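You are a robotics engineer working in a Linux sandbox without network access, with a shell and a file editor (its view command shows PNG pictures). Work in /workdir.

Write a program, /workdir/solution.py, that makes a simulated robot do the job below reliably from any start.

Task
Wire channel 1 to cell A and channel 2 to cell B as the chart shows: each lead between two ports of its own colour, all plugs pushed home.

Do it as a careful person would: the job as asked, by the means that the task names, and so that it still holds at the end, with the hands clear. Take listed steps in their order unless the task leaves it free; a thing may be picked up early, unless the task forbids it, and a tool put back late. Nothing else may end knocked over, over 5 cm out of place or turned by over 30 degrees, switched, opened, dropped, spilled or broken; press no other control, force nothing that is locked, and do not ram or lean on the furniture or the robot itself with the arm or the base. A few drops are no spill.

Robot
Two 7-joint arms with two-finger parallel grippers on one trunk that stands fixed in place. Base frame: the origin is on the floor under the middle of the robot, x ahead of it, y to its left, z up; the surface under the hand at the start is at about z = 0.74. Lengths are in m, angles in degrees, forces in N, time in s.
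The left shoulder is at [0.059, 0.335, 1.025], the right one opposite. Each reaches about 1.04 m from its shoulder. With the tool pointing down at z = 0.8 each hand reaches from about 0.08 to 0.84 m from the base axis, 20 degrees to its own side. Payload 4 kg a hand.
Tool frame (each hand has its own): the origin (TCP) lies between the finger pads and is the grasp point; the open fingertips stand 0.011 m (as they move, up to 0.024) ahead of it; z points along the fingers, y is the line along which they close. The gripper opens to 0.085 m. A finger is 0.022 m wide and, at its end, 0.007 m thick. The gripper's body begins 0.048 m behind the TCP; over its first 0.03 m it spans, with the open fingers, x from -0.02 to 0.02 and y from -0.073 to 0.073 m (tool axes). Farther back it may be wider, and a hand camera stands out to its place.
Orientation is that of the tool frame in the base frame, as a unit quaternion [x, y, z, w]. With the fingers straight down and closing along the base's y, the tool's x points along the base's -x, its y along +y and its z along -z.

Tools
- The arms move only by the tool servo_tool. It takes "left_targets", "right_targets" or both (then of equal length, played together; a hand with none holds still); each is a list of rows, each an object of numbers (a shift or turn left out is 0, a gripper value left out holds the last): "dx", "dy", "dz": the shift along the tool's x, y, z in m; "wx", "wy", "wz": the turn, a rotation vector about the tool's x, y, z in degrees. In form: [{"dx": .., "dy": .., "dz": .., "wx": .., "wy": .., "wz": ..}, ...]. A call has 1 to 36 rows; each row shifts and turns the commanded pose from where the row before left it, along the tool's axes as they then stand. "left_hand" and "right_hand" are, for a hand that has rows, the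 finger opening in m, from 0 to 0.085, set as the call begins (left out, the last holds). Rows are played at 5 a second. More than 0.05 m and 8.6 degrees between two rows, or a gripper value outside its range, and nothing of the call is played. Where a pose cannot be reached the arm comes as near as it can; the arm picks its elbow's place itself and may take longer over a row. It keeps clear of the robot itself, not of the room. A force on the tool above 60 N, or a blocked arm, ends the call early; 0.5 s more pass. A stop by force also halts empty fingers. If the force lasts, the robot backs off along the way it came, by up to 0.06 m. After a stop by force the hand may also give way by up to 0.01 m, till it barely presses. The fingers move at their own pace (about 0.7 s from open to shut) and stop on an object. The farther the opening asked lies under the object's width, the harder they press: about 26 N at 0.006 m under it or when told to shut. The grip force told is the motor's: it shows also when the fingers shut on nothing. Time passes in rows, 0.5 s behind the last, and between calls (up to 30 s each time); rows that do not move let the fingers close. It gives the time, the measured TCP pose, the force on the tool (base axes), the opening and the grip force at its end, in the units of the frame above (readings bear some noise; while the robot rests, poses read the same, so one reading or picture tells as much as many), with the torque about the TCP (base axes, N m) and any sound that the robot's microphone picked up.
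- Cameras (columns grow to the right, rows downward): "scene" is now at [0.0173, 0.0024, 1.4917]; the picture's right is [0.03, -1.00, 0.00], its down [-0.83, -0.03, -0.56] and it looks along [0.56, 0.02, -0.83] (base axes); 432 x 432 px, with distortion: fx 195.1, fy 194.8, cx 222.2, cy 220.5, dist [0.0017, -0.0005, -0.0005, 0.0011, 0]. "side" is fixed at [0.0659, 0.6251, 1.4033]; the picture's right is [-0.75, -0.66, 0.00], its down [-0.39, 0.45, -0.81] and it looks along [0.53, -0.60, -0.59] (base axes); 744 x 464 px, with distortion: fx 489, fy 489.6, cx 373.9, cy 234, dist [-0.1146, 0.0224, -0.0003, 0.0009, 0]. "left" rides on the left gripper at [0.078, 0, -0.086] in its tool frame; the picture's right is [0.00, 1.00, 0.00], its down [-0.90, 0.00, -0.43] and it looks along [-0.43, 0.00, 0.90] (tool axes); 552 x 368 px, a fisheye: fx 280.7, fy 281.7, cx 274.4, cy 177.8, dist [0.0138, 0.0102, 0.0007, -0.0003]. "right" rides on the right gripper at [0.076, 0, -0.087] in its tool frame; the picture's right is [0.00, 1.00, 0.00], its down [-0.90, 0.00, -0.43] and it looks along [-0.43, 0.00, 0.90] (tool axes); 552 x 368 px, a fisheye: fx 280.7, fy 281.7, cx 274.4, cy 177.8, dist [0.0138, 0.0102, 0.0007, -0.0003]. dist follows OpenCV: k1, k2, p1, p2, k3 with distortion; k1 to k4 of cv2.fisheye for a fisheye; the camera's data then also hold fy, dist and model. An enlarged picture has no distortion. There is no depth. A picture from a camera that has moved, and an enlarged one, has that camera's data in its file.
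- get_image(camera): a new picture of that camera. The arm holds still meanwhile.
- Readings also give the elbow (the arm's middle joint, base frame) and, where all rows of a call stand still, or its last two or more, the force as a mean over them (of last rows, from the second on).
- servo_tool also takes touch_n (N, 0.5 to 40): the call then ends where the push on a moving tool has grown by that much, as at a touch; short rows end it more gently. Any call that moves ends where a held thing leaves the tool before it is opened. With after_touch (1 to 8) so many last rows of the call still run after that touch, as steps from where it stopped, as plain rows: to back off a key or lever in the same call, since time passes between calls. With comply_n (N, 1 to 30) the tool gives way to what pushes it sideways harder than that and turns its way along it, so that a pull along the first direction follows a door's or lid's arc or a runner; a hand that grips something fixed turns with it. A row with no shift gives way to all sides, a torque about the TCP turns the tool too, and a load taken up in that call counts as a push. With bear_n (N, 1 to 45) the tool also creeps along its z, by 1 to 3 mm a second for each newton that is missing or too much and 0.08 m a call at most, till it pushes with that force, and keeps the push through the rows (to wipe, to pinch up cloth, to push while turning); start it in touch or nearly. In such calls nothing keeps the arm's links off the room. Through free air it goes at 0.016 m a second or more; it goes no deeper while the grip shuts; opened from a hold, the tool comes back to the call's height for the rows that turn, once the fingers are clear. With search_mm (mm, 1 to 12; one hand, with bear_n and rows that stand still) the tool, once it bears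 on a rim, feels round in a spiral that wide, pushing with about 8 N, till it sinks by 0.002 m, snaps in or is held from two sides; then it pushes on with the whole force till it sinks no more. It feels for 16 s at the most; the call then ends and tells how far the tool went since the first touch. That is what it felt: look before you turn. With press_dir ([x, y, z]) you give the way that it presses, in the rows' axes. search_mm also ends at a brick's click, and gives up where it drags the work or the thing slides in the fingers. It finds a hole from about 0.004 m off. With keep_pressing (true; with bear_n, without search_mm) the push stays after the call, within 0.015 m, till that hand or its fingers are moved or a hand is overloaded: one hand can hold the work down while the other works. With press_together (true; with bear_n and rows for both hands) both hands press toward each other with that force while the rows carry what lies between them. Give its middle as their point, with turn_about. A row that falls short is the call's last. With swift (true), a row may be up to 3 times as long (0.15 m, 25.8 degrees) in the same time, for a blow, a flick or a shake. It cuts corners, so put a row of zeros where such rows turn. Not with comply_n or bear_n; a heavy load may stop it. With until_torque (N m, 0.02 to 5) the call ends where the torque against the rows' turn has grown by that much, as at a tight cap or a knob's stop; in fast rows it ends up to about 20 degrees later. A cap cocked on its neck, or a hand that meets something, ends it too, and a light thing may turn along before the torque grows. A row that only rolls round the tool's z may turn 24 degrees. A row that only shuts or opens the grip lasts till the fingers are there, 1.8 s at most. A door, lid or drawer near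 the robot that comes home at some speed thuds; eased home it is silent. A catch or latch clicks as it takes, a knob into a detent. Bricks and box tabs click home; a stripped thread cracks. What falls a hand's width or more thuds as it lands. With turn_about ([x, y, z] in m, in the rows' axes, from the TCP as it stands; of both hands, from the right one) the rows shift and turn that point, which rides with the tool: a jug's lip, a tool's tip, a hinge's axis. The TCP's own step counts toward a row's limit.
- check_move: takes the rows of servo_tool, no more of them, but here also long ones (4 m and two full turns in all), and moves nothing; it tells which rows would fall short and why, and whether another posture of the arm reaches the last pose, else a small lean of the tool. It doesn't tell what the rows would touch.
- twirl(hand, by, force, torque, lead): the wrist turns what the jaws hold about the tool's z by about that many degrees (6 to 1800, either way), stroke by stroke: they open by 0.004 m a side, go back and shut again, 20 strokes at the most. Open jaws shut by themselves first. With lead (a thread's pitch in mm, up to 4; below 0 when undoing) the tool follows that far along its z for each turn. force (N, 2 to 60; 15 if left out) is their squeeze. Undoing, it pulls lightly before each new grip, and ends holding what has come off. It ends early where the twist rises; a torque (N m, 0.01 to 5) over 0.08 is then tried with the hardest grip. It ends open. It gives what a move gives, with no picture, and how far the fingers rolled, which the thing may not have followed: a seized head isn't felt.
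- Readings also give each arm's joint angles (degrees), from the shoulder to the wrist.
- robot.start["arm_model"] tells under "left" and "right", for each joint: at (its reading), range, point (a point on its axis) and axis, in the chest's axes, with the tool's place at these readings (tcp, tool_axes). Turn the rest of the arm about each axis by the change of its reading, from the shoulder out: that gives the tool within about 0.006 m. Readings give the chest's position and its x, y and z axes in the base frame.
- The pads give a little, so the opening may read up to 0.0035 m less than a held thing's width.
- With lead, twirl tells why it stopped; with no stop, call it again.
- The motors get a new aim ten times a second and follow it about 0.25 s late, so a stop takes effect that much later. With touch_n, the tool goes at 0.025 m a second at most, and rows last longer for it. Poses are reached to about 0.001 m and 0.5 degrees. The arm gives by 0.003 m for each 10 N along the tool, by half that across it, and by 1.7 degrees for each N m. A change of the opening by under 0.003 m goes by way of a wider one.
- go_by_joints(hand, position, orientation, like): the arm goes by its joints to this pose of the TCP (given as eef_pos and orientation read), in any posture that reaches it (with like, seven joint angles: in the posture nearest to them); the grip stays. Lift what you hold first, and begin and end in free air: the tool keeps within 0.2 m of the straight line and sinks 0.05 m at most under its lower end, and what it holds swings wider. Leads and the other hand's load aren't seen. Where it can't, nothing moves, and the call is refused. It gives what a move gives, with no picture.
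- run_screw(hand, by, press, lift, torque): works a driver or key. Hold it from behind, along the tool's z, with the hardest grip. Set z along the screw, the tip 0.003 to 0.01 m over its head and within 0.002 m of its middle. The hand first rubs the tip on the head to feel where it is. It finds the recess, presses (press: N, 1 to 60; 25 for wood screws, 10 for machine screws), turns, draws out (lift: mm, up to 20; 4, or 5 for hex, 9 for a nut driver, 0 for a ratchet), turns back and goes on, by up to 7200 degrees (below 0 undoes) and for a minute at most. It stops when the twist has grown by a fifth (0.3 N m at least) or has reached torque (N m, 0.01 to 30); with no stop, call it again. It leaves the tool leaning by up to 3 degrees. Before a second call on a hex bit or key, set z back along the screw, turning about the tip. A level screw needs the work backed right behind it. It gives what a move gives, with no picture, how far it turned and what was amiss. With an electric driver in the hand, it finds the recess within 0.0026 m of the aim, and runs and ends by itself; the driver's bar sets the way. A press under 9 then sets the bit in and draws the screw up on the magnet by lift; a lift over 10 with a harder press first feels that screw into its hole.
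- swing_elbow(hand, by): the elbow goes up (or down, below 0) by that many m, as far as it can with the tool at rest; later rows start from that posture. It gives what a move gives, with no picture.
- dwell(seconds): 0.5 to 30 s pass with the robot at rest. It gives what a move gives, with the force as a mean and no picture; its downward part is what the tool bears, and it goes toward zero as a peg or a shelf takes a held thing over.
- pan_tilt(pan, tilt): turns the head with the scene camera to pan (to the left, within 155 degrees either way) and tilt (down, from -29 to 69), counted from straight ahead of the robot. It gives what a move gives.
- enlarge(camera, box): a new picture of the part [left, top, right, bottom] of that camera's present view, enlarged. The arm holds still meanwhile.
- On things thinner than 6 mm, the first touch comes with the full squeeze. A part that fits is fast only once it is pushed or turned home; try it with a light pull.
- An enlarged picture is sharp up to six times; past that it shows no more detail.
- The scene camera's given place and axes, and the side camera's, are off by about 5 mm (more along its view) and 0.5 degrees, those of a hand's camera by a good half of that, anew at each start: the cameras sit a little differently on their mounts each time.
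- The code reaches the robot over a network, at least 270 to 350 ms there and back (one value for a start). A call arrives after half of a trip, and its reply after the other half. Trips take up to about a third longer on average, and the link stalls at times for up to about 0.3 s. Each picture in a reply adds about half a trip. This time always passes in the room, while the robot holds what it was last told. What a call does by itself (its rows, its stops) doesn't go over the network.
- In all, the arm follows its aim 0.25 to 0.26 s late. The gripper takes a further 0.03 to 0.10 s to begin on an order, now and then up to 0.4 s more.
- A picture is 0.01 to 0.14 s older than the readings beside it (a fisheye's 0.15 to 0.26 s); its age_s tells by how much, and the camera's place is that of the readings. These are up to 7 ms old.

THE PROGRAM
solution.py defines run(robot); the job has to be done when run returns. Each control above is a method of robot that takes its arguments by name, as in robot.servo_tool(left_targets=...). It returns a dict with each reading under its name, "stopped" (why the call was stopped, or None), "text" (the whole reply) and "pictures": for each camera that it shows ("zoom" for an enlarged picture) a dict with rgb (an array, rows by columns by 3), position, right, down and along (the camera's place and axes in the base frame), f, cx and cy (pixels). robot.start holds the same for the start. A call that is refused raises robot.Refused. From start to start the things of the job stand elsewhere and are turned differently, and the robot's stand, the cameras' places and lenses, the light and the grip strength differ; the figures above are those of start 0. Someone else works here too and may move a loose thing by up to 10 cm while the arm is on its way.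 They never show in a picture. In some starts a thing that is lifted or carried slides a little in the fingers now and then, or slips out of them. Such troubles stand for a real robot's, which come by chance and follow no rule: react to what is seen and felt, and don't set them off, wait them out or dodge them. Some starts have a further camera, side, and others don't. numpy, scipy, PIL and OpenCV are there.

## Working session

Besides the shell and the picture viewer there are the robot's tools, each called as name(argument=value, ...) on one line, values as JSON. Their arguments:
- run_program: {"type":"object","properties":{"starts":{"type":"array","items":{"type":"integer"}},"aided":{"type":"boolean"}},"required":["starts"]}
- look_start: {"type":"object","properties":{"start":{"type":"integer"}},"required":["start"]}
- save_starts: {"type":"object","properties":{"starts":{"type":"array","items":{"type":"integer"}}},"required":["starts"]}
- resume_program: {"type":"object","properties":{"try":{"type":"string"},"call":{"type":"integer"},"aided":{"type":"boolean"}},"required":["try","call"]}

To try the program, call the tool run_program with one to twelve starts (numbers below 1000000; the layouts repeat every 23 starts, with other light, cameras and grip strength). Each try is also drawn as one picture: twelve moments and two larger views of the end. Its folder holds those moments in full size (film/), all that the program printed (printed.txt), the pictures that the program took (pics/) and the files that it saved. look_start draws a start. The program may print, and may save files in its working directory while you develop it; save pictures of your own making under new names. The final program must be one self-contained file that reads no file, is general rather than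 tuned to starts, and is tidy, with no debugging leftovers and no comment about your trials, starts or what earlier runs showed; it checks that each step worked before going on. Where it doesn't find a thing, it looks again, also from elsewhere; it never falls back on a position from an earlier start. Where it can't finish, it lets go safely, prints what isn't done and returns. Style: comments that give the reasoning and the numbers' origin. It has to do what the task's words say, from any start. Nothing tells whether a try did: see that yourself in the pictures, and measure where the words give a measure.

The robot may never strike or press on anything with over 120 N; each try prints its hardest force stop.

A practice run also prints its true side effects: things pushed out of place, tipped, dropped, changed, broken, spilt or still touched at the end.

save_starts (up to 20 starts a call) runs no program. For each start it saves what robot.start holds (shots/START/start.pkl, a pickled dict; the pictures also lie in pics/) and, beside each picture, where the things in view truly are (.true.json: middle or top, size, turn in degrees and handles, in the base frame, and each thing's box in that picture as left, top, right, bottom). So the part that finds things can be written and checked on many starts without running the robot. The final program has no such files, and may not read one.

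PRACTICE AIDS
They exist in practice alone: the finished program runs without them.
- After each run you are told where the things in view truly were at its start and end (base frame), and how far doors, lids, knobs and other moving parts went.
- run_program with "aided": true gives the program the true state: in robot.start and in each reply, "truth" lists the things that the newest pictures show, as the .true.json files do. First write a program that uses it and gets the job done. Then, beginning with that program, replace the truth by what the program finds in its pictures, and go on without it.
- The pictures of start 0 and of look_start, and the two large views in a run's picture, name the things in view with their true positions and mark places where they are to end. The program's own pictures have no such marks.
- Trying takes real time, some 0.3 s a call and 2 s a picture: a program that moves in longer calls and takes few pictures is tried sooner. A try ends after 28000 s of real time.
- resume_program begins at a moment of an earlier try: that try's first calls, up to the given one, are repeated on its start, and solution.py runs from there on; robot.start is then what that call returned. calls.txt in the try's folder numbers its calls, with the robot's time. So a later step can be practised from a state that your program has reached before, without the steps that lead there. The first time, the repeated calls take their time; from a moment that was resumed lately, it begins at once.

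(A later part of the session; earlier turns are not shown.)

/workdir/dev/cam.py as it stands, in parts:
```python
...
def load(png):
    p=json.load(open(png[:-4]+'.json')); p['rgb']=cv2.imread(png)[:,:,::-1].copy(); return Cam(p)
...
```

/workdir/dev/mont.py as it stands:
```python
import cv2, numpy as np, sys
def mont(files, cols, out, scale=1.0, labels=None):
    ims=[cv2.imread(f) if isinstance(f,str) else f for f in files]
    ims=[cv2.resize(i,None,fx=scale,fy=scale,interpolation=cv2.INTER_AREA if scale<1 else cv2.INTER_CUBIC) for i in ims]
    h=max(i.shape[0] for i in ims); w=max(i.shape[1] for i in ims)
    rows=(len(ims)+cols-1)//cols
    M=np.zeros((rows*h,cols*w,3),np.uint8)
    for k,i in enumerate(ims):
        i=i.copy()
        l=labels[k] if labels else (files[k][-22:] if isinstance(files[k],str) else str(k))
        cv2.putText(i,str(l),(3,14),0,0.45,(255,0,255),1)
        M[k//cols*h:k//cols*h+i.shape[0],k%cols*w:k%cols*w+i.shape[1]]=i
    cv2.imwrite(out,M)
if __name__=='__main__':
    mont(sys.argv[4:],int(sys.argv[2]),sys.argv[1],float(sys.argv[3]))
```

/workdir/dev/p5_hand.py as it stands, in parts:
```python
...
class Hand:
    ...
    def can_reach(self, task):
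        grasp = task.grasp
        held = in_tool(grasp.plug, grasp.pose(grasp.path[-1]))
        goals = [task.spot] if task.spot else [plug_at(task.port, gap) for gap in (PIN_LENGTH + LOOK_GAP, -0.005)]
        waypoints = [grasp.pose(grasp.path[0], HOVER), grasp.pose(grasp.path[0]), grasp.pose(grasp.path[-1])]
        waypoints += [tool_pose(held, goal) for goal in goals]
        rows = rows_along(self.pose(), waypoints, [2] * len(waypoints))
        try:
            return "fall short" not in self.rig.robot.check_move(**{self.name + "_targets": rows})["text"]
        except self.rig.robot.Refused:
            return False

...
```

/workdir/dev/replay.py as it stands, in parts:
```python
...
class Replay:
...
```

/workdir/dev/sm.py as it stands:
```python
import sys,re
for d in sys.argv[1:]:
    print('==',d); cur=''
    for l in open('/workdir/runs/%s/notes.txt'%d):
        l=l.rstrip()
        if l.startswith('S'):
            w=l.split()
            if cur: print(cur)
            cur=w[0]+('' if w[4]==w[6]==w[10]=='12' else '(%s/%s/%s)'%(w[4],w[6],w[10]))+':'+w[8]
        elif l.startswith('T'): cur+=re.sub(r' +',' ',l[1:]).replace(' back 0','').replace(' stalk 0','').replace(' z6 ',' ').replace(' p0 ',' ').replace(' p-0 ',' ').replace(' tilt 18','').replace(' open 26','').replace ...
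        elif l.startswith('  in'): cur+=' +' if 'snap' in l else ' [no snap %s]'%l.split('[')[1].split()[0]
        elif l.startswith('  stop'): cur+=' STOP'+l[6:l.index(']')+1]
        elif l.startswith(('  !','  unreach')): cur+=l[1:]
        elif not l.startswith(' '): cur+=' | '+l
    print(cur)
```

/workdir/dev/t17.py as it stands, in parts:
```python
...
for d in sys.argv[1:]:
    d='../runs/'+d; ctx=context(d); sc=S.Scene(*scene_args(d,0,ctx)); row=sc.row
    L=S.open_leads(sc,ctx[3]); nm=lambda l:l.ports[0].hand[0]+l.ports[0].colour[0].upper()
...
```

run_program(starts=[0,7,8,17,18,20,12,1,2,4], aided=true)

```text
start 0: the program ran to its end; ended at 829 s after 422 calls; force stops 0; side effects: none; picture: runs/011_start0/film.png
truly, at the start (base frame, m): red patch lead middle [0.456, -0.055, 0.745]; red banana plug middle [0.536, 0.013, 0.746], turned -64.0 degrees; red banana plug middle [0.56, -0.005, 0.746], turned -57.0 degrees; green patch lead middle [0.45, 0.352, 0.743]; green banana plug middle [0.562, 0.341, 0.746], turned -107.0 degrees; green banana plug middle [0.55, 0.301, 0.746], turned -107.0 degrees; yellow patch lead middle [0.459, -0.068, 0.743]; yellow banana plug middle [0.581, -0.082, 0.746], turned -100.0 degrees; yellow banana plug middle [0.547, -0.117, 0.746], turned -99.0 degrees; red patch lead middle [0.395, 0.22, 0.743]; red banana plug middle [0.509, 0.228, 0.746], turned -97.0 degrees; red banana plug middle [0.501, 0.186, 0.746], turned -95.0 degrees; green patch lead middle [0.385, -0.179, 0.743]; green banana plug middle [0.498, -0.174, 0.746], turned -99.0 degrees; green banana plug middle [0.492, -0.215, 0.746], turned -99.0 degrees; yellow patch lead middle [0.465, 0.161, 0.743]
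truly, at the end (base frame, m): red patch lead middle [0.529, -0.111, 0.77]; red banana plug middle [0.608, 0.012, 0.785], turned -89.0 degrees; red banana plug middle [0.608, -0.229, 0.785], turned -90.0 degrees; green patch lead middle [0.529, 0.196, 0.765]; green banana plug middle [0.608, 0.235, 0.785], turned -90.0 degrees; green banana plug middle [0.608, 0.12, 0.785], turned -90.0 degrees; yellow patch lead middle [0.507, -0.114, 0.764]; yellow banana plug middle [0.608, -0.072, 0.785], turned -90.0 degrees; yellow banana plug middle [0.608, -0.187, 0.785], turned -90.0 degrees; red patch lead middle [0.521, 0.214, 0.766]; red banana plug middle [0.608, 0.277, 0.785], turned -90.0 degrees; red banana plug middle [0.608, 0.162, 0.785], turned -90.0 degrees; green patch lead middle [0.511, -0.112, 0.769]; green banana plug middle [0.608, -0.03, 0.785], turned -90.0 degrees; green banana plug middle [0.608, -0.145, 0.785], turned -90.0 degrees; yellow patch lead middle [0.54, 0.195, 0.775]
All twelve plugs are home. 16 tasks 3 setbacks

start 7: the program ran to its end; ended at 972 s after 459 calls; force stops 0; side effects: none; picture: runs/011_start7/film.png
truly, at the start (base frame, m): red patch lead middle [0.57, -0.017, 0.743]; red banana plug middle [0.676, 0.021, 0.746], turned -81.0 degrees; red banana plug middle [0.683, -0.02, 0.746], turned -81.0 degrees; green patch lead middle [0.577, 0.222, 0.743]; green banana plug middle [0.655, 0.303, 0.746], turned -58.0 degrees; green banana plug middle [0.679, 0.268, 0.746], turned -55.0 degrees; yellow patch lead middle [0.517, -0.121, 0.743]; yellow banana plug middle [0.615, -0.065, 0.746], turned -69.0 degrees; yellow banana plug middle [0.627, -0.106, 0.746], turned -74.0 degrees; red patch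 lead middle [0.525, 0.211, 0.745]; red banana plug middle [0.631, 0.209, 0.748], turned -104.0 degrees; red banana plug middle [0.635, 0.173, 0.746], turned -104.0 degrees; green patch lead middle [0.52, -0.202, 0.743]; green banana plug middle [0.62, -0.151, 0.746], turned -72.0 degrees; green banana plug middle [0.632, -0.189, 0.746], turned -77.0 degrees; yellow patch lead middle [0.532, 0.114, 0.743]
truly, at the end (base frame, m): red patch lead middle [0.625, -0.106, 0.777]; red banana plug middle [0.708, -0.229, 0.785], turned -90.0 degrees; red banana plug middle [0.708, 0.012, 0.785], turned -90.0 degrees; green patch lead middle [0.604, 0.185, 0.764]; green banana plug middle [0.708, 0.235, 0.785], turned -89.0 degrees; green banana plug middle [0.708, 0.12, 0.785], turned -90.0 degrees; yellow patch lead middle [0.603, -0.125, 0.764]; yellow banana plug middle [0.708, -0.072, 0.785], turned -90.0 degrees; yellow banana plug middle [0.708, -0.187, 0.785], turned -90.0 degrees; red patch lead middle [0.605, 0.205, 0.761]; red banana plug middle [0.708, 0.277, 0.785], turned -90.0 degrees; red banana plug middle [0.708, 0.162, 0.785], turned -90.0 degrees; green patch lead middle [0.608, -0.108, 0.766]; green banana plug middle [0.708, -0.03, 0.785], turned -90.0 degrees; green banana plug middle [0.708, -0.145, 0.785], turned -90.0 degrees; yellow patch lead middle [0.623, 0.205, 0.771]
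All twelve plugs are home. 16 tasks 1 setbacks

start 8: the program ran to its end; ended at 644 s after 313 calls; force stops 0; side effects: none; picture: runs/011_start8/film.png
truly, at the start (base frame, m): red patch lead middle [0.495, -0.061, 0.743]; red banana plug middle [0.603, -0.03, 0.746], turned -85.0 degrees; red banana plug middle [0.607, -0.071, 0.746], turned -85.0 degrees; green patch lead middle [0.432, 0.151, 0.742]; green banana plug middle [0.54, 0.179, 0.746], turned -87.0 degrees; green banana plug middle [0.544, 0.137, 0.746], turned -86.0 degrees; yellow patch lead middle [0.545, -0.15, 0.743]; yellow banana plug middle [0.655, -0.124, 0.746], turned -87.0 degrees; yellow banana plug middle [0.657, -0.166, 0.746], turned -87.0 degrees; red patch lead middle [0.562, 0.188, 0.743]; red banana plug middle [0.67, 0.219, 0.746], turned -85.0 degrees; red banana plug middle [0.674, 0.177, 0.746], turned -85.0 degrees; green patch lead middle [0.557, -0.311, 0.743]; green banana plug middle [0.647, -0.243, 0.746], turned -64.0 degrees; green banana plug middle [0.666, -0.281, 0.746], turned -64.0 degrees; yellow patch lead middle [0.564, 0.116, 0.743]
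truly, at the end (base frame, m): red patch lead middle [0.638, -0.146, 0.8]; red banana plug middle [0.708, -0.038, 0.785], turned -90.0 degrees; red banana plug middle [0.708, -0.279, 0.785], turned -90.0 degrees; green patch lead middle [0.604, 0.135, 0.767]; green banana plug middle [0.708, 0.185, 0.785], turned -90.0 degrees; green banana plug middle [0.708, 0.07, 0.785], turned -90.0 degrees; yellow patch lead middle [0.603, -0.179, 0.763]; yellow banana plug middle [0.708, -0.122, 0.785], turned -90.0 degrees; yellow banana plug middle [0.708, -0.237, 0.785], turned -90.0 degrees; red patch lead middle [0.603, 0.172, 0.763]; red banana plug middle [0.708, 0.227, 0.785], turned -90.0 degrees; red banana plug middle [0.708, 0.112, 0.785], turned -90.0 degrees; green patch lead middle [0.603, -0.139, 0.767]; green banana plug middle [0.708, -0.08, 0.785], turned -90.0 degrees; green banana plug middle [0.708, -0.195, 0.785], turned -90.0 degrees; yellow patch lead middle [0.622, 0.145, 0.771]
All twelve plugs are home. 12 tasks 0 setbacks

start 17: the program ran to its end; ended at 704 s after 346 calls; force stops 0; side effects: none; picture: runs/011_start17/film.png
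truly, at the start (base frame, m): red patch lead middle [0.526, -0.12, 0.743]; red banana plug middle [0.636, -0.142, 0.746], turned -112.0 degrees; red banana plug middle [0.62, -0.181, 0.746], turned -112.0 degrees; green patch lead middle [0.52, 0.112, 0.743]; green banana plug middle [0.631, 0.142, 0.746], turned -81.0 degrees; green banana plug middle [0.629, 0.103, 0.746], turned -82.0 degrees; yellow patch lead middle [0.48, -0.25, 0.743]; yellow banana plug middle [0.589, -0.223, 0.746], turned -87.0 degrees; yellow banana plug middle [0.592, -0.265, 0.746], turned -87.0 degrees; red patch lead middle [0.508, 0.056, 0.743]; red banana plug middle [0.614, 0.045, 0.746], turned -111.0 degrees; red banana plug middle [0.613, 0.005, 0.746], turned -106.0 degrees; green patch lead middle [0.51, -0.41, 0.743]; green banana plug middle [0.606, -0.35, 0.746], turned -68.0 degrees; green banana plug middle [0.621, -0.389, 0.746], turned -68.0 degrees; yellow patch lead middle [0.479, -0.039, 0.743]
truly, at the end (base frame, m): red patch lead middle [0.571, -0.257, 0.77]; red banana plug middle [0.658, -0.138, 0.785], turned -90.0 degrees; red banana plug middle [0.658, -0.379, 0.785], turned -90.0 degrees; green patch lead middle [0.553, 0.033, 0.765]; green banana plug middle [0.658, 0.085, 0.785], turned -90.0 degrees; green banana plug middle [0.658, -0.03, 0.785], turned -90.0 degrees; yellow patch lead middle [0.555, -0.282, 0.76]; yellow banana plug middle [0.658, -0.222, 0.785], turned -90.0 degrees; yellow banana plug middle [0.658, -0.337, 0.785], turned -90.0 degrees; red patch lead middle [0.554, 0.053, 0.771]; red banana plug middle [0.658, 0.127, 0.785], turned -90.0 degrees; red banana plug middle [0.658, 0.012, 0.785], turned -90.0 degrees; green patch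 lead middle [0.555, -0.23, 0.764]; green banana plug middle [0.658, -0.18, 0.785], turned -90.0 degrees; green banana plug middle [0.658, -0.295, 0.785], turned -90.0 degrees; yellow patch lead middle [0.571, 0.051, 0.773]
All twelve plugs are home. 13 tasks 0 setbacks

start 18: the program ran to its end; ended at 884 s after 432 calls; force stops 0; side effects: none; picture: runs/011_start18/film.png
truly, at the start (base frame, m): red patch lead middle [0.574, -0.002, 0.743]; red banana plug middle [0.658, 0.074, 0.746], turned -57.0 degrees; red banana plug middle [0.679, 0.038, 0.746], turned -60.0 degrees; green patch lead middle [0.525, 0.274, 0.743]; green banana plug middle [0.612, 0.345, 0.746], turned -62.0 degrees; green banana plug middle [0.633, 0.308, 0.746], turned -62.0 degrees; yellow patch lead middle [0.53, -0.082, 0.746]; yellow banana plug middle [0.618, -0.01, 0.748], turned -64.0 degrees; yellow banana plug middle [0.643, -0.062, 0.746], turned -68.0 degrees; red patch lead middle [0.49, 0.227, 0.743]; red banana plug middle [0.598, 0.26, 0.746], turned -82.0 degrees; red banana plug middle [0.603, 0.218, 0.746], turned -83.0 degrees; green patch lead middle [0.586, -0.099, 0.743]; green banana plug middle [0.691, -0.14, 0.746], turned -122.0 degrees; green banana plug middle [0.669, -0.175, 0.746], turned -122.0 degrees; yellow patch lead middle [0.579, 0.185, 0.743]
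truly, at the end (base frame, m): red patch lead middle [0.62, -0.059, 0.771]; red banana plug middle [0.708, 0.062, 0.785], turned -90.0 degrees; red banana plug middle [0.708, -0.179, 0.785], turned -90.0 degrees; green patch lead middle [0.603, 0.228, 0.765]; green banana plug middle [0.708, 0.285, 0.785], turned -90.0 degrees; green banana plug middle [0.708, 0.17, 0.785], turned -90.0 degrees; yellow patch lead middle [0.603, -0.08, 0.763]; yellow banana plug middle [0.708, -0.022, 0.785], turned -90.0 degrees; yellow banana plug middle [0.708, -0.137, 0.785], turned -90.0 degrees; red patch lead middle [0.603, 0.267, 0.763]; red banana plug middle [0.708, 0.327, 0.785], turned -90.0 degrees; red banana plug middle [0.708, 0.212, 0.785], turned -90.0 degrees; green patch lead middle [0.611, -0.035, 0.771]; green banana plug middle [0.708, -0.095, 0.785], turned -90.0 degrees; green banana plug middle [0.708, 0.02, 0.785], turned -90.0 degrees; yellow patch lead middle [0.621, 0.247, 0.771]
All twelve plugs are home. 17 tasks 0 setbacks

start 20: the program ran to its end; ended at 1004 s after 494 calls; force stops 0; side effects: none; picture: runs/011_start20/film.png
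truly, at the start (base frame, m): red patch lead middle [0.391, -0.03, 0.744]; red banana plug middle [0.502, -0.043, 0.75], turned -111.0 degrees; red banana plug middle [0.493, -0.074, 0.746], turned -101.0 degrees; green patch lead middle [0.481, 0.287, 0.743]; green banana plug middle [0.591, 0.263, 0.746], turned -113.0 degrees; green banana plug middle [0.575, 0.225, 0.746], turned -113.0 degrees; yellow patch lead middle [0.472, -0.06, 0.743]; yellow banana plug middle [0.583, -0.055, 0.746], turned -93.0 degrees; yellow banana plug middle [0.58, -0.096, 0.746], turned -99.0 degrees; red patch lead middle [0.402, 0.161, 0.743]; red banana plug middle [0.513, 0.141, 0.746], turned -111.0 degrees; red banana plug middle [0.497, 0.101, 0.746], turned -111.0 degrees; green patch lead middle [0.435, -0.212, 0.743]; green banana plug middle [0.547, -0.226, 0.746], turned -108.0 degrees; green banana plug middle [0.533, -0.266, 0.746], turned -108.0 degrees; yellow patch lead middle [0.477, 0.014, 0.744]
truly, at the end (base frame, m): red patch lead middle [0.559, -0.121, 0.782]; red banana plug middle [0.608, -0.037, 0.785], turned -91.0 degrees; red banana plug middle [0.608, -0.278, 0.785], turned -92.0 degrees; green patch lead middle [0.519, 0.128, 0.769]; green banana plug middle [0.608, 0.185, 0.785], turned -90.0 degrees; green banana plug middle [0.608, 0.07, 0.785], turned -90.0 degrees; yellow patch lead middle [0.503, -0.181, 0.768]; yellow banana plug middle [0.608, -0.122, 0.785], turned -90.0 degrees; yellow banana plug middle [0.608, -0.237, 0.785], turned -90.0 degrees; red patch lead middle [0.505, 0.175, 0.759]; red banana plug middle [0.608, 0.227, 0.785], turned -90.0 degrees; red banana plug middle [0.608, 0.112, 0.785], turned -90.0 degrees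; green patch lead middle [0.504, -0.143, 0.762]; green banana plug middle [0.608, -0.08, 0.785], turned -90.0 degrees; green banana plug middle [0.608, -0.195, 0.785], turned -90.0 degrees; yellow patch lead middle [0.562, 0.113, 0.785]
All twelve plugs are home. 21 tasks 2 setbacks

start 12: the program crashed; ended at 965 s after 498 calls; force stops 0; side effects: none; picture: runs/011_start12/film.png
truly, at the start (base frame, m): red patch lead middle [0.49, -0.082, 0.744]; red banana plug middle [0.589, -0.027, 0.746], turned -70.0 degrees; red banana plug middle [0.6, -0.065, 0.746], turned -72.0 degrees; green patch lead middle [0.462, 0.261, 0.743]; green banana plug middle [0.575, 0.263, 0.746], turned -100.0 degrees; green banana plug middle [0.568, 0.221, 0.746], turned -100.0 degrees; yellow patch lead middle [0.52, -0.136, 0.744]; yellow banana plug middle [0.628, -0.127, 0.746], turned -95.0 degrees; yellow banana plug middle [0.632, -0.161, 0.746], turned -96.0 degrees; red patch lead middle [0.447, 0.148, 0.743]; red banana plug middle [0.56, 0.146, 0.746], turned -102.0 degrees; red banana plug middle [0.551, 0.105, 0.746], turned -102.0 degrees; green patch lead middle [0.479, -0.221, 0.743]; green banana plug middle [0.588, -0.248, 0.746], turned -115.0 degrees; green banana plug middle [0.571, -0.286, 0.746], turned -115.0 degrees; yellow patch lead middle [0.531, 0.087, 0.742]
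truly, at the end (base frame, m): red patch lead middle [0.574, -0.155, 0.763]; red banana plug middle [0.658, -0.038, 0.785], turned -90.0 degrees; red banana plug middle [0.658, -0.279, 0.785], turned -90.0 degrees; green patch lead middle [0.554, 0.139, 0.765]; green banana plug middle [0.658, 0.185, 0.785], turned -90.0 degrees; green banana plug middle [0.658, 0.07, 0.785], turned -90.0 degrees; yellow patch lead middle [0.556, -0.175, 0.761]; yellow banana plug middle [0.658, -0.122, 0.785], turned -90.0 degrees; yellow banana plug middle [0.658, -0.237, 0.785], turned -89.0 degrees; red patch lead middle [0.554, 0.158, 0.764]; red banana plug middle [0.658, 0.227, 0.785], turned -90.0 degrees; red banana plug middle [0.658, 0.112, 0.785], turned -90.0 degrees; green patch lead middle [0.55, -0.208, 0.758]; green banana plug middle [0.638, -0.275, 0.746], turned -127.0 degrees; green banana plug middle [0.658, -0.195, 0.785], turned -90.0 degrees; yellow patch lead middle [0.591, 0.146, 0.779]
solution.py:1503: RuntimeWarning: invalid value encountered in arccos
  "tilt", round(np.degrees(np.arccos(-grasp.axes[2, 2]))), "open", round(grasp.opening * 1000), "entry", (plug.axes.T @ (grasp.path[0] - plug.place) * 1000).round()[:2], "back", round(task.back * 1000), "stalk", round(grasp.stalk * 1000))
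S20 call 497 plugs 12 sure 12 seated 11 paired 12 20 tasks 3 setbacks
Traceback (most recent call last):
  File "solution.py", line 1587, in run
    _plain_run(Rec())
    ~~~~~~~~~~^^^^^^^
  File "solution.py", line 1528, in run
    amiss = wire(rig, hands, row, ports)
  File "solution.py", line 1503, in wire
    "tilt", round(np.degrees(np.arccos(-grasp.axes[2, 2]))), "open", round(grasp.opening * 1000), "entry", (plug.axes.T @ (grasp.path[0] - plug.place) * 1000).round()[:2], "back", round(task.back * 1000), "stalk", round(grasp.stalk * 1000))
            ~~~~~^^^^^^^^^^^^^^^^^^^^^^^^^^^^^^^^^^^^^^^^^^
ValueError: cannot convert float NaN to integer

start 1: the program ran to its end; ended at 763 s after 384 calls; force stops 0; side effects: none; picture: runs/011_start1/film.png
truly, at the start (base frame, m): red patch lead middle [0.507, 0.007, 0.743]; red banana plug middle [0.614, -0.027, 0.746], turned -119.0 degrees; red banana plug middle [0.594, -0.064, 0.746], turned -119.0 degrees; green patch lead middle [0.528, 0.298, 0.743]; green banana plug middle [0.639, 0.315, 0.746], turned -92.0 degrees; green banana plug middle [0.637, 0.273, 0.746], turned -92.0 degrees; yellow patch lead middle [0.456, -0.157, 0.743]; yellow banana plug middle [0.56, -0.113, 0.746], turned -78.0 degrees; yellow banana plug middle [0.569, -0.154, 0.746], turned -78.0 degrees; red patch lead middle [0.499, 0.186, 0.743]; red banana plug middle [0.611, 0.19, 0.746], turned -94.0 degrees; red banana plug middle [0.605, 0.151, 0.746], turned -101.0 degrees; green patch lead middle [0.515, -0.277, 0.743]; green banana plug middle [0.627, -0.272, 0.746], turned -98.0 degrees; green banana plug middle [0.621, -0.314, 0.746], turned -98.0 degrees; yellow patch lead middle [0.527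, 0.118, 0.743]
truly, at the end (base frame, m): red patch lead middle [0.57, -0.158, 0.771]; red banana plug middle [0.658, -0.038, 0.785], turned -90.0 degrees; red banana plug middle [0.658, -0.279, 0.785], turned -90.0 degrees; green patch lead middle [0.552, 0.128, 0.767]; green banana plug middle [0.658, 0.185, 0.785], turned -90.0 degrees; green banana plug middle [0.658, 0.07, 0.785], turned -90.0 degrees; yellow patch lead middle [0.553, -0.177, 0.763]; yellow banana plug middle [0.658, -0.122, 0.785], turned -90.0 degrees; yellow banana plug middle [0.658, -0.237, 0.785], turned -90.0 degrees; red patch lead middle [0.553, 0.166, 0.762]; red banana plug middle [0.658, 0.227, 0.785], turned -90.0 degrees; red banana plug middle [0.658, 0.112, 0.785], turned -90.0 degrees; green patch lead middle [0.552, -0.136, 0.768]; green banana plug middle [0.659, -0.08, 0.785], turned -90.0 degrees; green banana plug middle [0.658, -0.195, 0.785], turned -90.0 degrees; yellow patch lead middle [0.571, 0.146, 0.769]
All twelve plugs are home. 14 tasks 0 setbacks

start 2: the program ran to its end; ended at 674 s after 320 calls; force stops 0; side effects: none; picture: runs/011_start2/film.png
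truly, at the start (base frame, m): red patch lead middle [0.507, -0.082, 0.743]; red banana plug middle [0.613, -0.037, 0.746], turned -75.0 degrees; red banana plug middle [0.615, -0.073, 0.746], turned -75.0 degrees; green patch lead middle [0.518, 0.185, 0.744]; green banana plug middle [0.596, 0.256, 0.746], turned -66.0 degrees; green banana plug middle [0.632, 0.223, 0.746], turned -60.0 degrees; yellow patch lead middle [0.537, -0.138, 0.744]; yellow banana plug middle [0.647, -0.132, 0.746], turned -97.0 degrees; yellow banana plug middle [0.645, -0.174, 0.746], turned -97.0 degrees; red patch lead middle [0.515, 0.146, 0.743]; red banana plug middle [0.629, 0.158, 0.746], turned -89.0 degrees; red banana plug middle [0.621, 0.134, 0.746], turned -88.0 degrees; green patch lead middle [0.546, -0.27, 0.743]; green banana plug middle [0.659, -0.275, 0.746], turned -103.0 degrees; green banana plug middle [0.649, -0.316, 0.746], turned -103.0 degrees; yellow patch lead middle [0.537, -0.004, 0.743]
truly, at the end (base frame, m): red patch lead middle [0.622, -0.155, 0.768]; red banana plug middle [0.708, -0.038, 0.785], turned -90.0 degrees; red banana plug middle [0.708, -0.279, 0.785], turned -90.0 degrees; green patch lead middle [0.603, 0.127, 0.764]; green banana plug middle [0.708, 0.185, 0.785], turned -90.0 degrees; green banana plug middle [0.708, 0.07, 0.785], turned -90.0 degrees; yellow patch lead middle [0.604, -0.177, 0.763]; yellow banana plug middle [0.708, -0.122, 0.785], turned -90.0 degrees; yellow banana plug middle [0.708, -0.237, 0.785], turned -90.0 degrees; red patch lead middle [0.604, 0.173, 0.761]; red banana plug middle [0.708, 0.227, 0.785], turned -90.0 degrees; red banana plug middle [0.708, 0.112, 0.785], turned -90.0 degrees; green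 patch lead middle [0.603, -0.137, 0.765]; green banana plug middle [0.708, -0.08, 0.785], turned -90.0 degrees; green banana plug middle [0.708, -0.195, 0.785], turned -90.0 degrees; yellow patch lead middle [0.621, 0.147, 0.77]
All twelve plugs are home. 12 tasks 0 setbacks

start 4: the program ran to its end; ended at 757 s after 368 calls; force stops 0; side effects: none; picture: runs/011_start4/film.png
truly, at the start (base frame, m): red patch lead middle [0.471, -0.008, 0.743]; red banana plug middle [0.582, 0.003, 0.746], turned -94.0 degrees; red banana plug middle [0.581, -0.035, 0.746], turned -97.0 degrees; green patch lead middle [0.463, 0.316, 0.743]; green banana plug middle [0.575, 0.306, 0.746], turned -106.0 degrees; green banana plug middle [0.564, 0.266, 0.746], turned -106.0 degrees; yellow patch lead middle [0.494, -0.068, 0.743]; yellow banana plug middle [0.609, -0.069, 0.746], turned -95.0 degrees; yellow banana plug middle [0.597, -0.088, 0.746], turned -88.0 degrees; red patch lead middle [0.456, 0.121, 0.743]; red banana plug middle [0.533, 0.203, 0.746], turned -54.0 degrees; red banana plug middle [0.558, 0.169, 0.746], turned -54.0 degrees; green patch lead middle [0.527, -0.142, 0.743]; green banana plug middle [0.633, -0.17, 0.746], turned -115.0 degrees; green banana plug middle [0.62, -0.21, 0.746], turned -117.0 degrees; yellow patch lead middle [0.481, 0.059, 0.743]
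truly, at the end (base frame, m): red patch lead middle [0.571, -0.107, 0.771]; red banana plug middle [0.658, 0.012, 0.785], turned -90.0 degrees; red banana plug middle [0.659, -0.229, 0.785], turned -90.0 degrees; green patch lead middle [0.554, 0.187, 0.765]; green banana plug middle [0.658, 0.235, 0.785], turned -90.0 degrees; green banana plug middle [0.658, 0.12, 0.785], turned -90.0 degrees; yellow patch lead middle [0.553, -0.128, 0.763]; yellow banana plug middle [0.658, -0.072, 0.785], turned -90.0 degrees; yellow banana plug middle [0.658, -0.187, 0.785], turned -90.0 degrees; red patch lead middle [0.555, 0.207, 0.762]; red banana plug middle [0.658, 0.277, 0.785], turned -90.0 degrees; red banana plug middle [0.658, 0.162, 0.785], turned -90.0 degrees; green patch lead middle [0.553, -0.087, 0.765]; green banana plug middle [0.658, -0.03, 0.785], turned -90.0 degrees; green banana plug middle [0.658, -0.145, 0.785], turned -90.0 degrees; yellow patch lead middle [0.572, 0.193, 0.771]
All twelve plugs are home. 14 tasks 1 setbacks
```

```bash
cd /workdir/dev
python3 sm.py 011_start{0,20,12,7} | cut -c1-210
```

```text
== 011_start0
S0:0 yellow shift left 50 88 yaw -27 to 105 38 yaw -0 c-15/0
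S1:0 red cell A left 115 184 yaw -7 c1/0 +
S2:1 red ch1 left 140 93 yaw -53 c7/7 entry [-13. -0.] +
S3:2 green ch1 left 74 257 yaw -16 c1/0 +
S4:3 green cell A left 57 286 yaw 41 c0/0 +
S5:4 green ch2 right 126 -218 yaw -9 c1/0 +
S6:5 green cell B right 122 -259 yaw -60 c0/0 +
S7:6 red cell B right 59 -52 yaw 45 c7/5 entry [-13. 28.] +
S8:7 red ch2 left 76 -31 yaw 59 c0/0 +
S9:8 yellow ch1 left 93 30 z7 yaw -53 p11 c12/8 tilt 7 entry [-13. -0.] ! the fingers did not close on the plug alone
S10:8 yellow cell A left 78 38 yaw -34 c6/4 open 17 +
S11:9 yellow ch1 right 70 82 z13 yaw -75 p21 c5/5 tilt 7 open 20 entry [ -7. -18.] ! the fingers did not close on the plug alone
S12:9 yellow ch1 left 60 82 z11 yaw -69 p17 c10/10 tilt 11 open 17 entry [-17. -9.] ! the fingers did not close on the plug alone
S13:9 yellow ch1 right 62 78 z11 yaw -68 p16 c9/9 tilt 12 open 20 entry [-12. -12.] +
S14:10 yellow ch2 right 43 -126 yaw -11 c0/0 +
S15:11 yellow cell B right 56 -175 yaw -21 c1/1 tilt 28 back 30 +
S16:12 | gaps [0.3, 0.5, 0.3, 0.1, -0.3, 0.1, 0.4, 0.2, 0.8, 0.3, 1.3, -0.3] | All twelve plugs are home.
== 011_start20
S0:0 red ch1 left 126 107 yaw -21 c1/0 +
S1:1 red cell A left 37 163 yaw 8 c0/0 +
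S2:2 yellow shift right 41 -50 yaw -3 to 135 10 yaw -25 c-12/0
S3:2 green cell A left 32 270 yaw -22 c5/0 +
S4:3 green shift left 25 189 z5 yaw 5 to 75 249 yaw -25 c19/7 tilt 8 open 18 entry [-100. 0.] stalk 75 STOP [ 3.4 -1.6  0.4] STOP [ 3.  -1.7 -0.1]
S5:3 green ch1 left 32 217 yaw 6 c8/8 tilt 28 open 17 entry [-13. 0.] back 7 +
S6:4 red shift right 148 -65 yaw -8 to 150 -45 yaw 0 c-2/3 entry [0. 0.]
S7:4 green ch2 right 77 -221 yaw -18 c1/0 +
S8:5 green cell B right 86 -256 yaw -53 c0/0 +
S9:6 red cell B right 151 -45 yaw -1 c8/0 +
S10:7 red ch2 left 140 -28 z8 yaw 37 p6 c5/5 tilt 22 entry [-13. 0.] back 30 +
S11:8 yellow ch1 right 102 32 z8 yaw 60 p10 c22/17 tilt 0 entry [-10. -26.] ! the fingers did not close on the plug alone
S12:8 yellow shift left 108 34 z23 yaw 71 to 150 34 yaw 0 c13/2 tilt 8 open 18 entry [-30. -0.] stalk 5 ! the fingers did not close on the cable
S13:8 yellow shift right 116 37 z20 yaw 81 to 135 47 yaw -9 c16/6 tilt 0 open 18 entry [-80. 0.] stalk 55
S14:8 yellow ch1 left 195 23 yaw 124 c3/2 entry [-13. -0.] back 29 +
S15:9 yellow cell A left 99 109 z11 yaw 84 p18 c4/4 tilt 0 entry [-11. 28.] back 30 +
S16:10 yellow cell B right 76 -81 yaw 9 c5/4 entry [-3. 37.] back 30 +
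S17:11 yellow ch2 right 106 -22 yaw 50 c0/0 back 1 +
S18:12 red cell A PUSH left 15 232 z45 yaw -0 c0/0 [no snap 18.4]
S19:12 green cell A PUSH left 15 190 z46 yaw -0 c0/0 [no snap 18.3]
S20:12 red ch1 PUSH left 15 117 z45 yaw -0 c0/0 [no snap 18.3]
S21:12 | gaps [0.3, 0.4, 0.1, 0.1, 0.5, 1.1, 0.4, 0.5, 0.8, -0.3, 1.6, -0.1] | All twelve plugs are home.
== 011_start12
S0:0 yellow shift left 29 99 yaw -27 to 75 39 yaw -0 c-15/0
S1:0 green shift left 106 227 yaw -10 to 75 187 yaw -0 c-10/0
S2:0 red cell A left 114 152 yaw -12 c1/0 +
S3:1 red shift left 141 71 yaw -68 to 165 51 yaw -0 c-4/0
S4:1 red ch1 left 153 58 z7 yaw -61 p-1 c0/0 tilt 19 entry [-0. -0.] back 11 +
S5:2 green ch1 left 76 188 yaw -4 c1/0 +
S6:3 green cell A left 64 284 yaw 50 c0/0 +
S7:4 red ch2 right 84 -23 yaw 20 c1/0 +
S8:5 red cell B right 38 -62 yaw 13 c1/1 tilt 28 +
S9:6 yellow ch1 left 75 39 z16 yaw -17 p-2 c6/1 tilt 20 [no snap 10.2] +
S10:7 unreachable 33 4 unreachable 33 4 unreachable 33 7 yellow shift right 53 54 yaw 33 to 75 54 yaw -0 c13/4 tilt 28 open 17
S11:7 yellow cell A left 58 67 yaw 37 c3/3 tilt 28 entry [-8. 0.] back 30 +
S12:8 yellow ch2 right 34 -132 yaw 3 c1/1 open 20 +
S13:9 yellow cell B right 32 -159 yaw 1 c0/0 +
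S14:10 green cell B right 103 -280 yaw -25 c5/0 +
S15:11 green ch2 right 66 -236 z4 yaw -27 p8 c10/10 tilt 20 open 17 entry [-15. -38.] back 30 ! the fingers did not close on the plug alone
S16:11 green shift right 44 -258 z51 yaw -46 to 75 -278 yaw -0 c13/3 tilt 8 open 18 entry [-45. 0.] stalk 20 ! the fingers did not close on the cable
S17:11 green shift right 42 -252 z37 yaw -39 to 75 -272 yaw -0 c15/5 tilt 0 open 18 entry [-55. 0.] stalk 30 STOP [ 2.6 -0.2 -0.5]
S18:11 green shift right 35 -257 z12 yaw -31 to 75 -277 yaw -0 c23/13 tilt 0 open 18 entry [-55. -37.] stalk 30 ! the fingers did not close on the cable
S19:11 green shift right 33 -259 z33 yaw -35 to 75 -279 yaw -0 c21/11 tilt 8 open 18 entry [-55. -0.] stalk 30 STOP [ 4.1  1.3 -0.5]
S20:11
== 011_start7
S0:0 red ch1 left 88 129 yaw -14 c1/0 +
S1:1 red cell A left 75 185 yaw 22 c6/6 tilt 10 entry [ -0. -20.] +
S2:2 red shift right 40 -65 yaw 10 to 90 -5 yaw 0 c-15/0
S3:2 green ch2 right 104 -197 yaw 17 c1/0 +
S4:3 green cell B right 76 -230 yaw -39 c0/0 +
S5:4 yellow ch1 left 85 34 yaw -8 c1/0 +
S6(11/11/10):5
S7:5 yellow cell B right 97 -152 yaw 16 c40/11 open 17 +
S8(12/11/12):6
S9(10/8/10):6 yellow shift left 54 97 z5 yaw 19 to 150 107 yaw 0 c35/21 tilt 8 open 11 entry [-70. 37.] stalk 45
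S10:6 yellow cell A left 136 122 yaw 30 c4/4 entry [-13. -0.] back 30 +
S11(12/11/12):7
S12(10/10/10):7 green ch1 left 41 215 yaw 30 c28/2 tilt 28 open 20 back 24 +
S13:8 green cell A left 50 265 yaw 40 c13/13 tilt 28 open 17 entry [-13. 0.] back 30 +
S14(12/11/12):9
S15(10/10/10):9 unreachable -56 14 unreachable -64 14 unreachable -11 62 unreachable -11 72 unreachable -11 125 unreachable -11 136 unreachable -11 172 unreachable -11 182
S16:9 yellow ch2 right 53 -77 yaw 33 c4/4 entry [ -8. -28.] back 11 ! the fingers did not close on the plug alone
S17:9 yellow shift right 26 -76 yaw 30 to 75 -136 yaw 0 c15/3 tilt 8 open 18 entry [-45. 0.] stalk 20
S18:9 yellow ch2 right 31 -107 yaw 8 c3/3 tilt 28 open 20 entry [0. 0.] +
S19:10 red ch2 left 87 -3 z18 yaw 20 p-29 c6/2 tilt 39 entry [ 1. -0.] [no snap 8.] +
S20:11 red cell B right 33 7 yaw 5 c1/1 tilt 28 entry [-8. 0.] +
S21:12 | gaps [1.0, 1.1, 0.4, 0.8, 0.5, 1.4, -0.4, -0.6, 0.7, -0.3, 1.0, -0.5] | All twelve plugs are home.
```

```bash
cd /workdir/dev; sed -i 's/round(np.degrees(np.arccos(-grasp.axes\[2, 2\])))/round(np.degrees(np.arccos(min(1, -grasp.axes[2, 2]))))/' p6_plan.py; python3 mont.py m.png 3 0.85 ../runs/011_start7/scene{05,06,08,09,12,15}.png ../runs/011_start12/scene{10,15,16,18}.png ../runs/011_start0/scene{09,11}.png; python3 - <<'EOF'
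from replay import *
for d in ('011_start12','011_start7'):
    r=Replay('../runs/'+d); n=0
    for i,(nm,kw,o,_) in enumerate(r.log):
        if nm=='check_move' and 'fall short' in o['text'] and n<3: n+=1; print(d,i,list(kw),o['text'][:330].replace('\n',' '))
EOF
grep -h -B1 'alone\|on the cable' ../runs/011_start*/notes.txt | grep grip
```

```text
011_start12 266 ['left_targets'] left hand would fall short: row 2, 3, 4, 5, 6, 7 (row 2: the arm would meet the other arm; short by 0.063 m and 8.0 degrees; another posture of the arm reaches the last pose)
011_start12 267 ['right_targets'] right hand would fall short: row 8, 9, 10 (row 8: the arm would meet the other arm; short by 0.06 m and 9.0 degrees; no clear posture reaches the last pose from here; it does with the tool turned by [9.0, -11.0, 5.0] degrees about the base axes)
011_start12 268 ['left_targets'] left hand would fall short: row 2, 3, 4, 5, 6, 7 (row 2: the arm would meet the other arm; short by 0.043 m and 6.0 degrees; another posture of the arm reaches the last pose)
011_start7 323 ['left_targets'] left hand would fall short: row 2, 3, 4, 5, 6, 7 (row 2: joint 7 at its end (1 is at the shoulder); short by 0.146 m and 23.0 degrees; another posture of the arm reaches the last pose)
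011_start7 324 ['right_targets'] right hand would fall short: row 1, 2, 3, 4, 5, 6, 7, 8 (row 1: the arm would meet the other arm; short by 0.102 m and 8.0 degrees; no clear posture reaches the last pose from here)
011_start7 325 ['left_targets'] left hand would fall short: row 2, 3, 4, 5, 6, 7, 8 (row 2: joint 7 at its end (1 is at the shoulder); short by 0.163 m and 30.0 degrees; another posture of the arm reaches the last pose)
  grip [-0.4  1.8  2.4] 0.0
  grip [ 2.  -1.4  2. ] 0.0
  grip [0.6 0.5 0. ] 0.0001
  grip [1.8 1.7 2.1] 0.0
  grip [ 0.6 -0.1  1.3] 0.0003
  grip [-0.   0.4  1.2] 0.0
  grip [-0.2  0.1  4.3] 0.0002
  grip [-0.4 -0.5 -0.3] 0.0
  grip [0.7 0.2 2.1] 0.0002
```

View /workdir/dev/m.png

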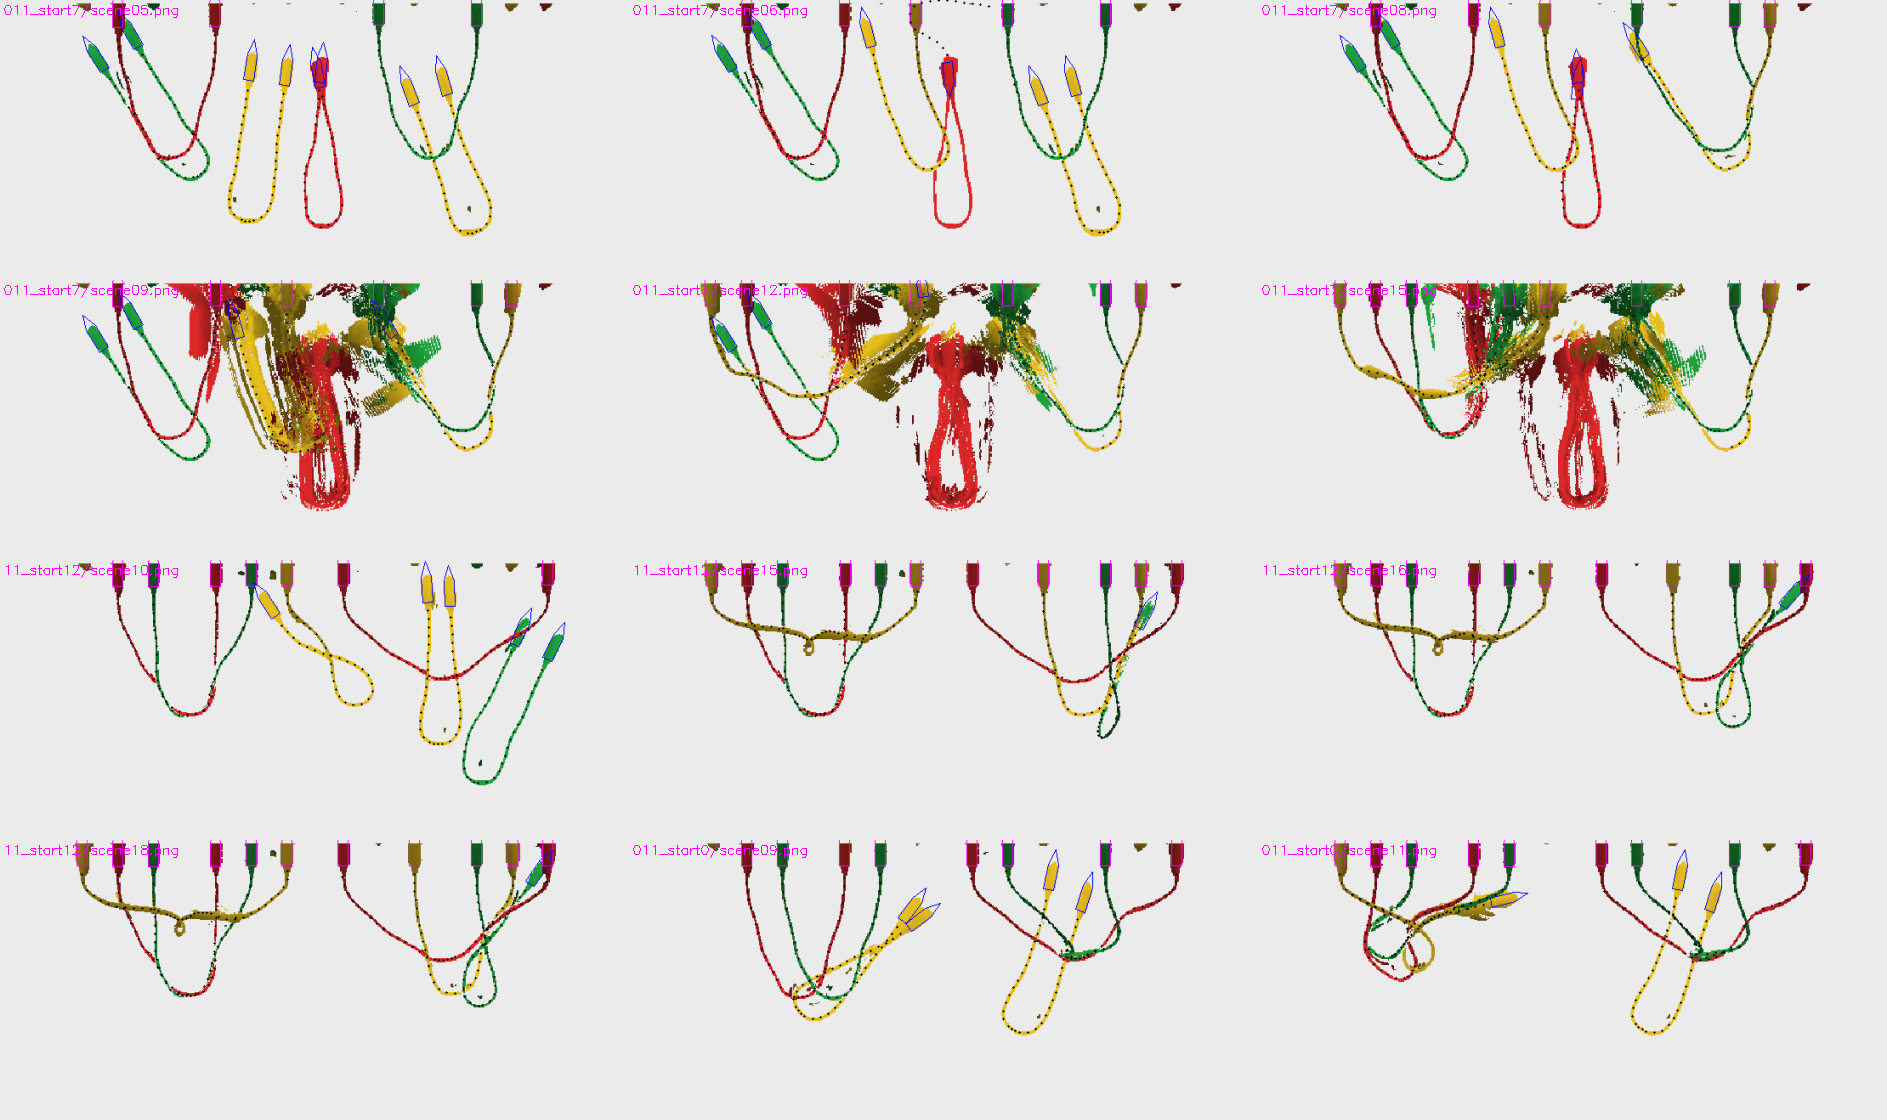

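```bash
cd /workdir/dev; python3 - <<'EOF'
from replay import *
np.set_printoptions(linewidth=200,suppress=True)
for d in sorted(glob.glob('../runs/011_*')):
    r=Replay(d); sc=pickle.load(open(d+'/scenes.pkl','rb'))
    out=[]
    for h in ('left','right'):
        J=[]
        for i,_,_ in sc:
            while h+'_joint angles' not in r.log[i-1][2]: i-=1
            J.append(r.log[i-1][2][h+'_joint angles'])
        J=np.array(J); out.append('%s j3 %.0f..%.0f j5 %.0f..%.0f j6 %.0f..%.0f j7 %.0f..%.0f'%(h[0],*np.ravel([(J[:,k].min(),J[:,k].max()) for k in (2,4,5,6)])))
    print(d[-8:],*out)
print([[round(x) for x in j['range']] for j in (r.start['arm_model']['left'].get('joints') or r.start['arm_model']['left'])] if 1 else '')
r=Replay('../runs/011_start7'); print([o['left_joint angles'] for n,k,o,_ in r.log[300:323] if 'left_joint angles' in o][-1]); print(r.log[323][1])
EOF
```

```text
1_start0 l j3 -106..-58 j5 18..57 j6 66..100 j7 109..162 r j3 63..77 j5 141..156 j6 -89..-70 j7 -14..26
1_start1 l j3 -87..-41 j5 21..53 j6 68..98 j7 118..155 r j3 -73..-42 j5 12..44 j6 66..92 j7 123..163
_start12 l j3 -98..-40 j5 7..53 j6 65..99 j7 118..167 r j3 -63..-42 j5 15..38 j6 66..90 j7 127..161
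_start17 l j3 -44..-8 j5 -5..33 j6 64..95 j7 127..166 r j3 68..103 j5 -56..-32 j6 82..97 j7 -169..-125
_start18 l j3 -62..-42 j5 -158..-140 j6 -87..-74 j7 -43..-12 r j3 -87..-19 j5 18..68 j6 70..110 j7 127..151
1_start2 l j3 -56..-31 j5 15..39 j6 70..93 j7 134..162 r j3 -62..-33 j5 16..41 j6 70..93 j7 133..163
_start20 l j3 -72..-50 j5 13..39 j6 64..89 j7 119..160 r j3 -105..-52 j5 18..57 j6 65..101 j7 108..157
1_start4 l j3 -67..-51 j5 20..41 j6 69..89 j7 126..162 r j3 -67..-27 j5 14..38 j6 65..92 j7 126..157
1_start7 l j3 -61..-37 j5 19..44 j6 73..106 j7 123..170 r j3 -66..-36 j5 9..56 j6 55..117 j7 129..164
1_start8 l j3 -55..-30 j5 12..36 j6 70..91 j7 135..164 r j3 56..72 j5 133..148 j6 -92..-81 j7 -5..30Traceback (most recent call last):
  File "<stdin>", line 13, in <module>
TypeError: string indices must be integers, not 'str'
```

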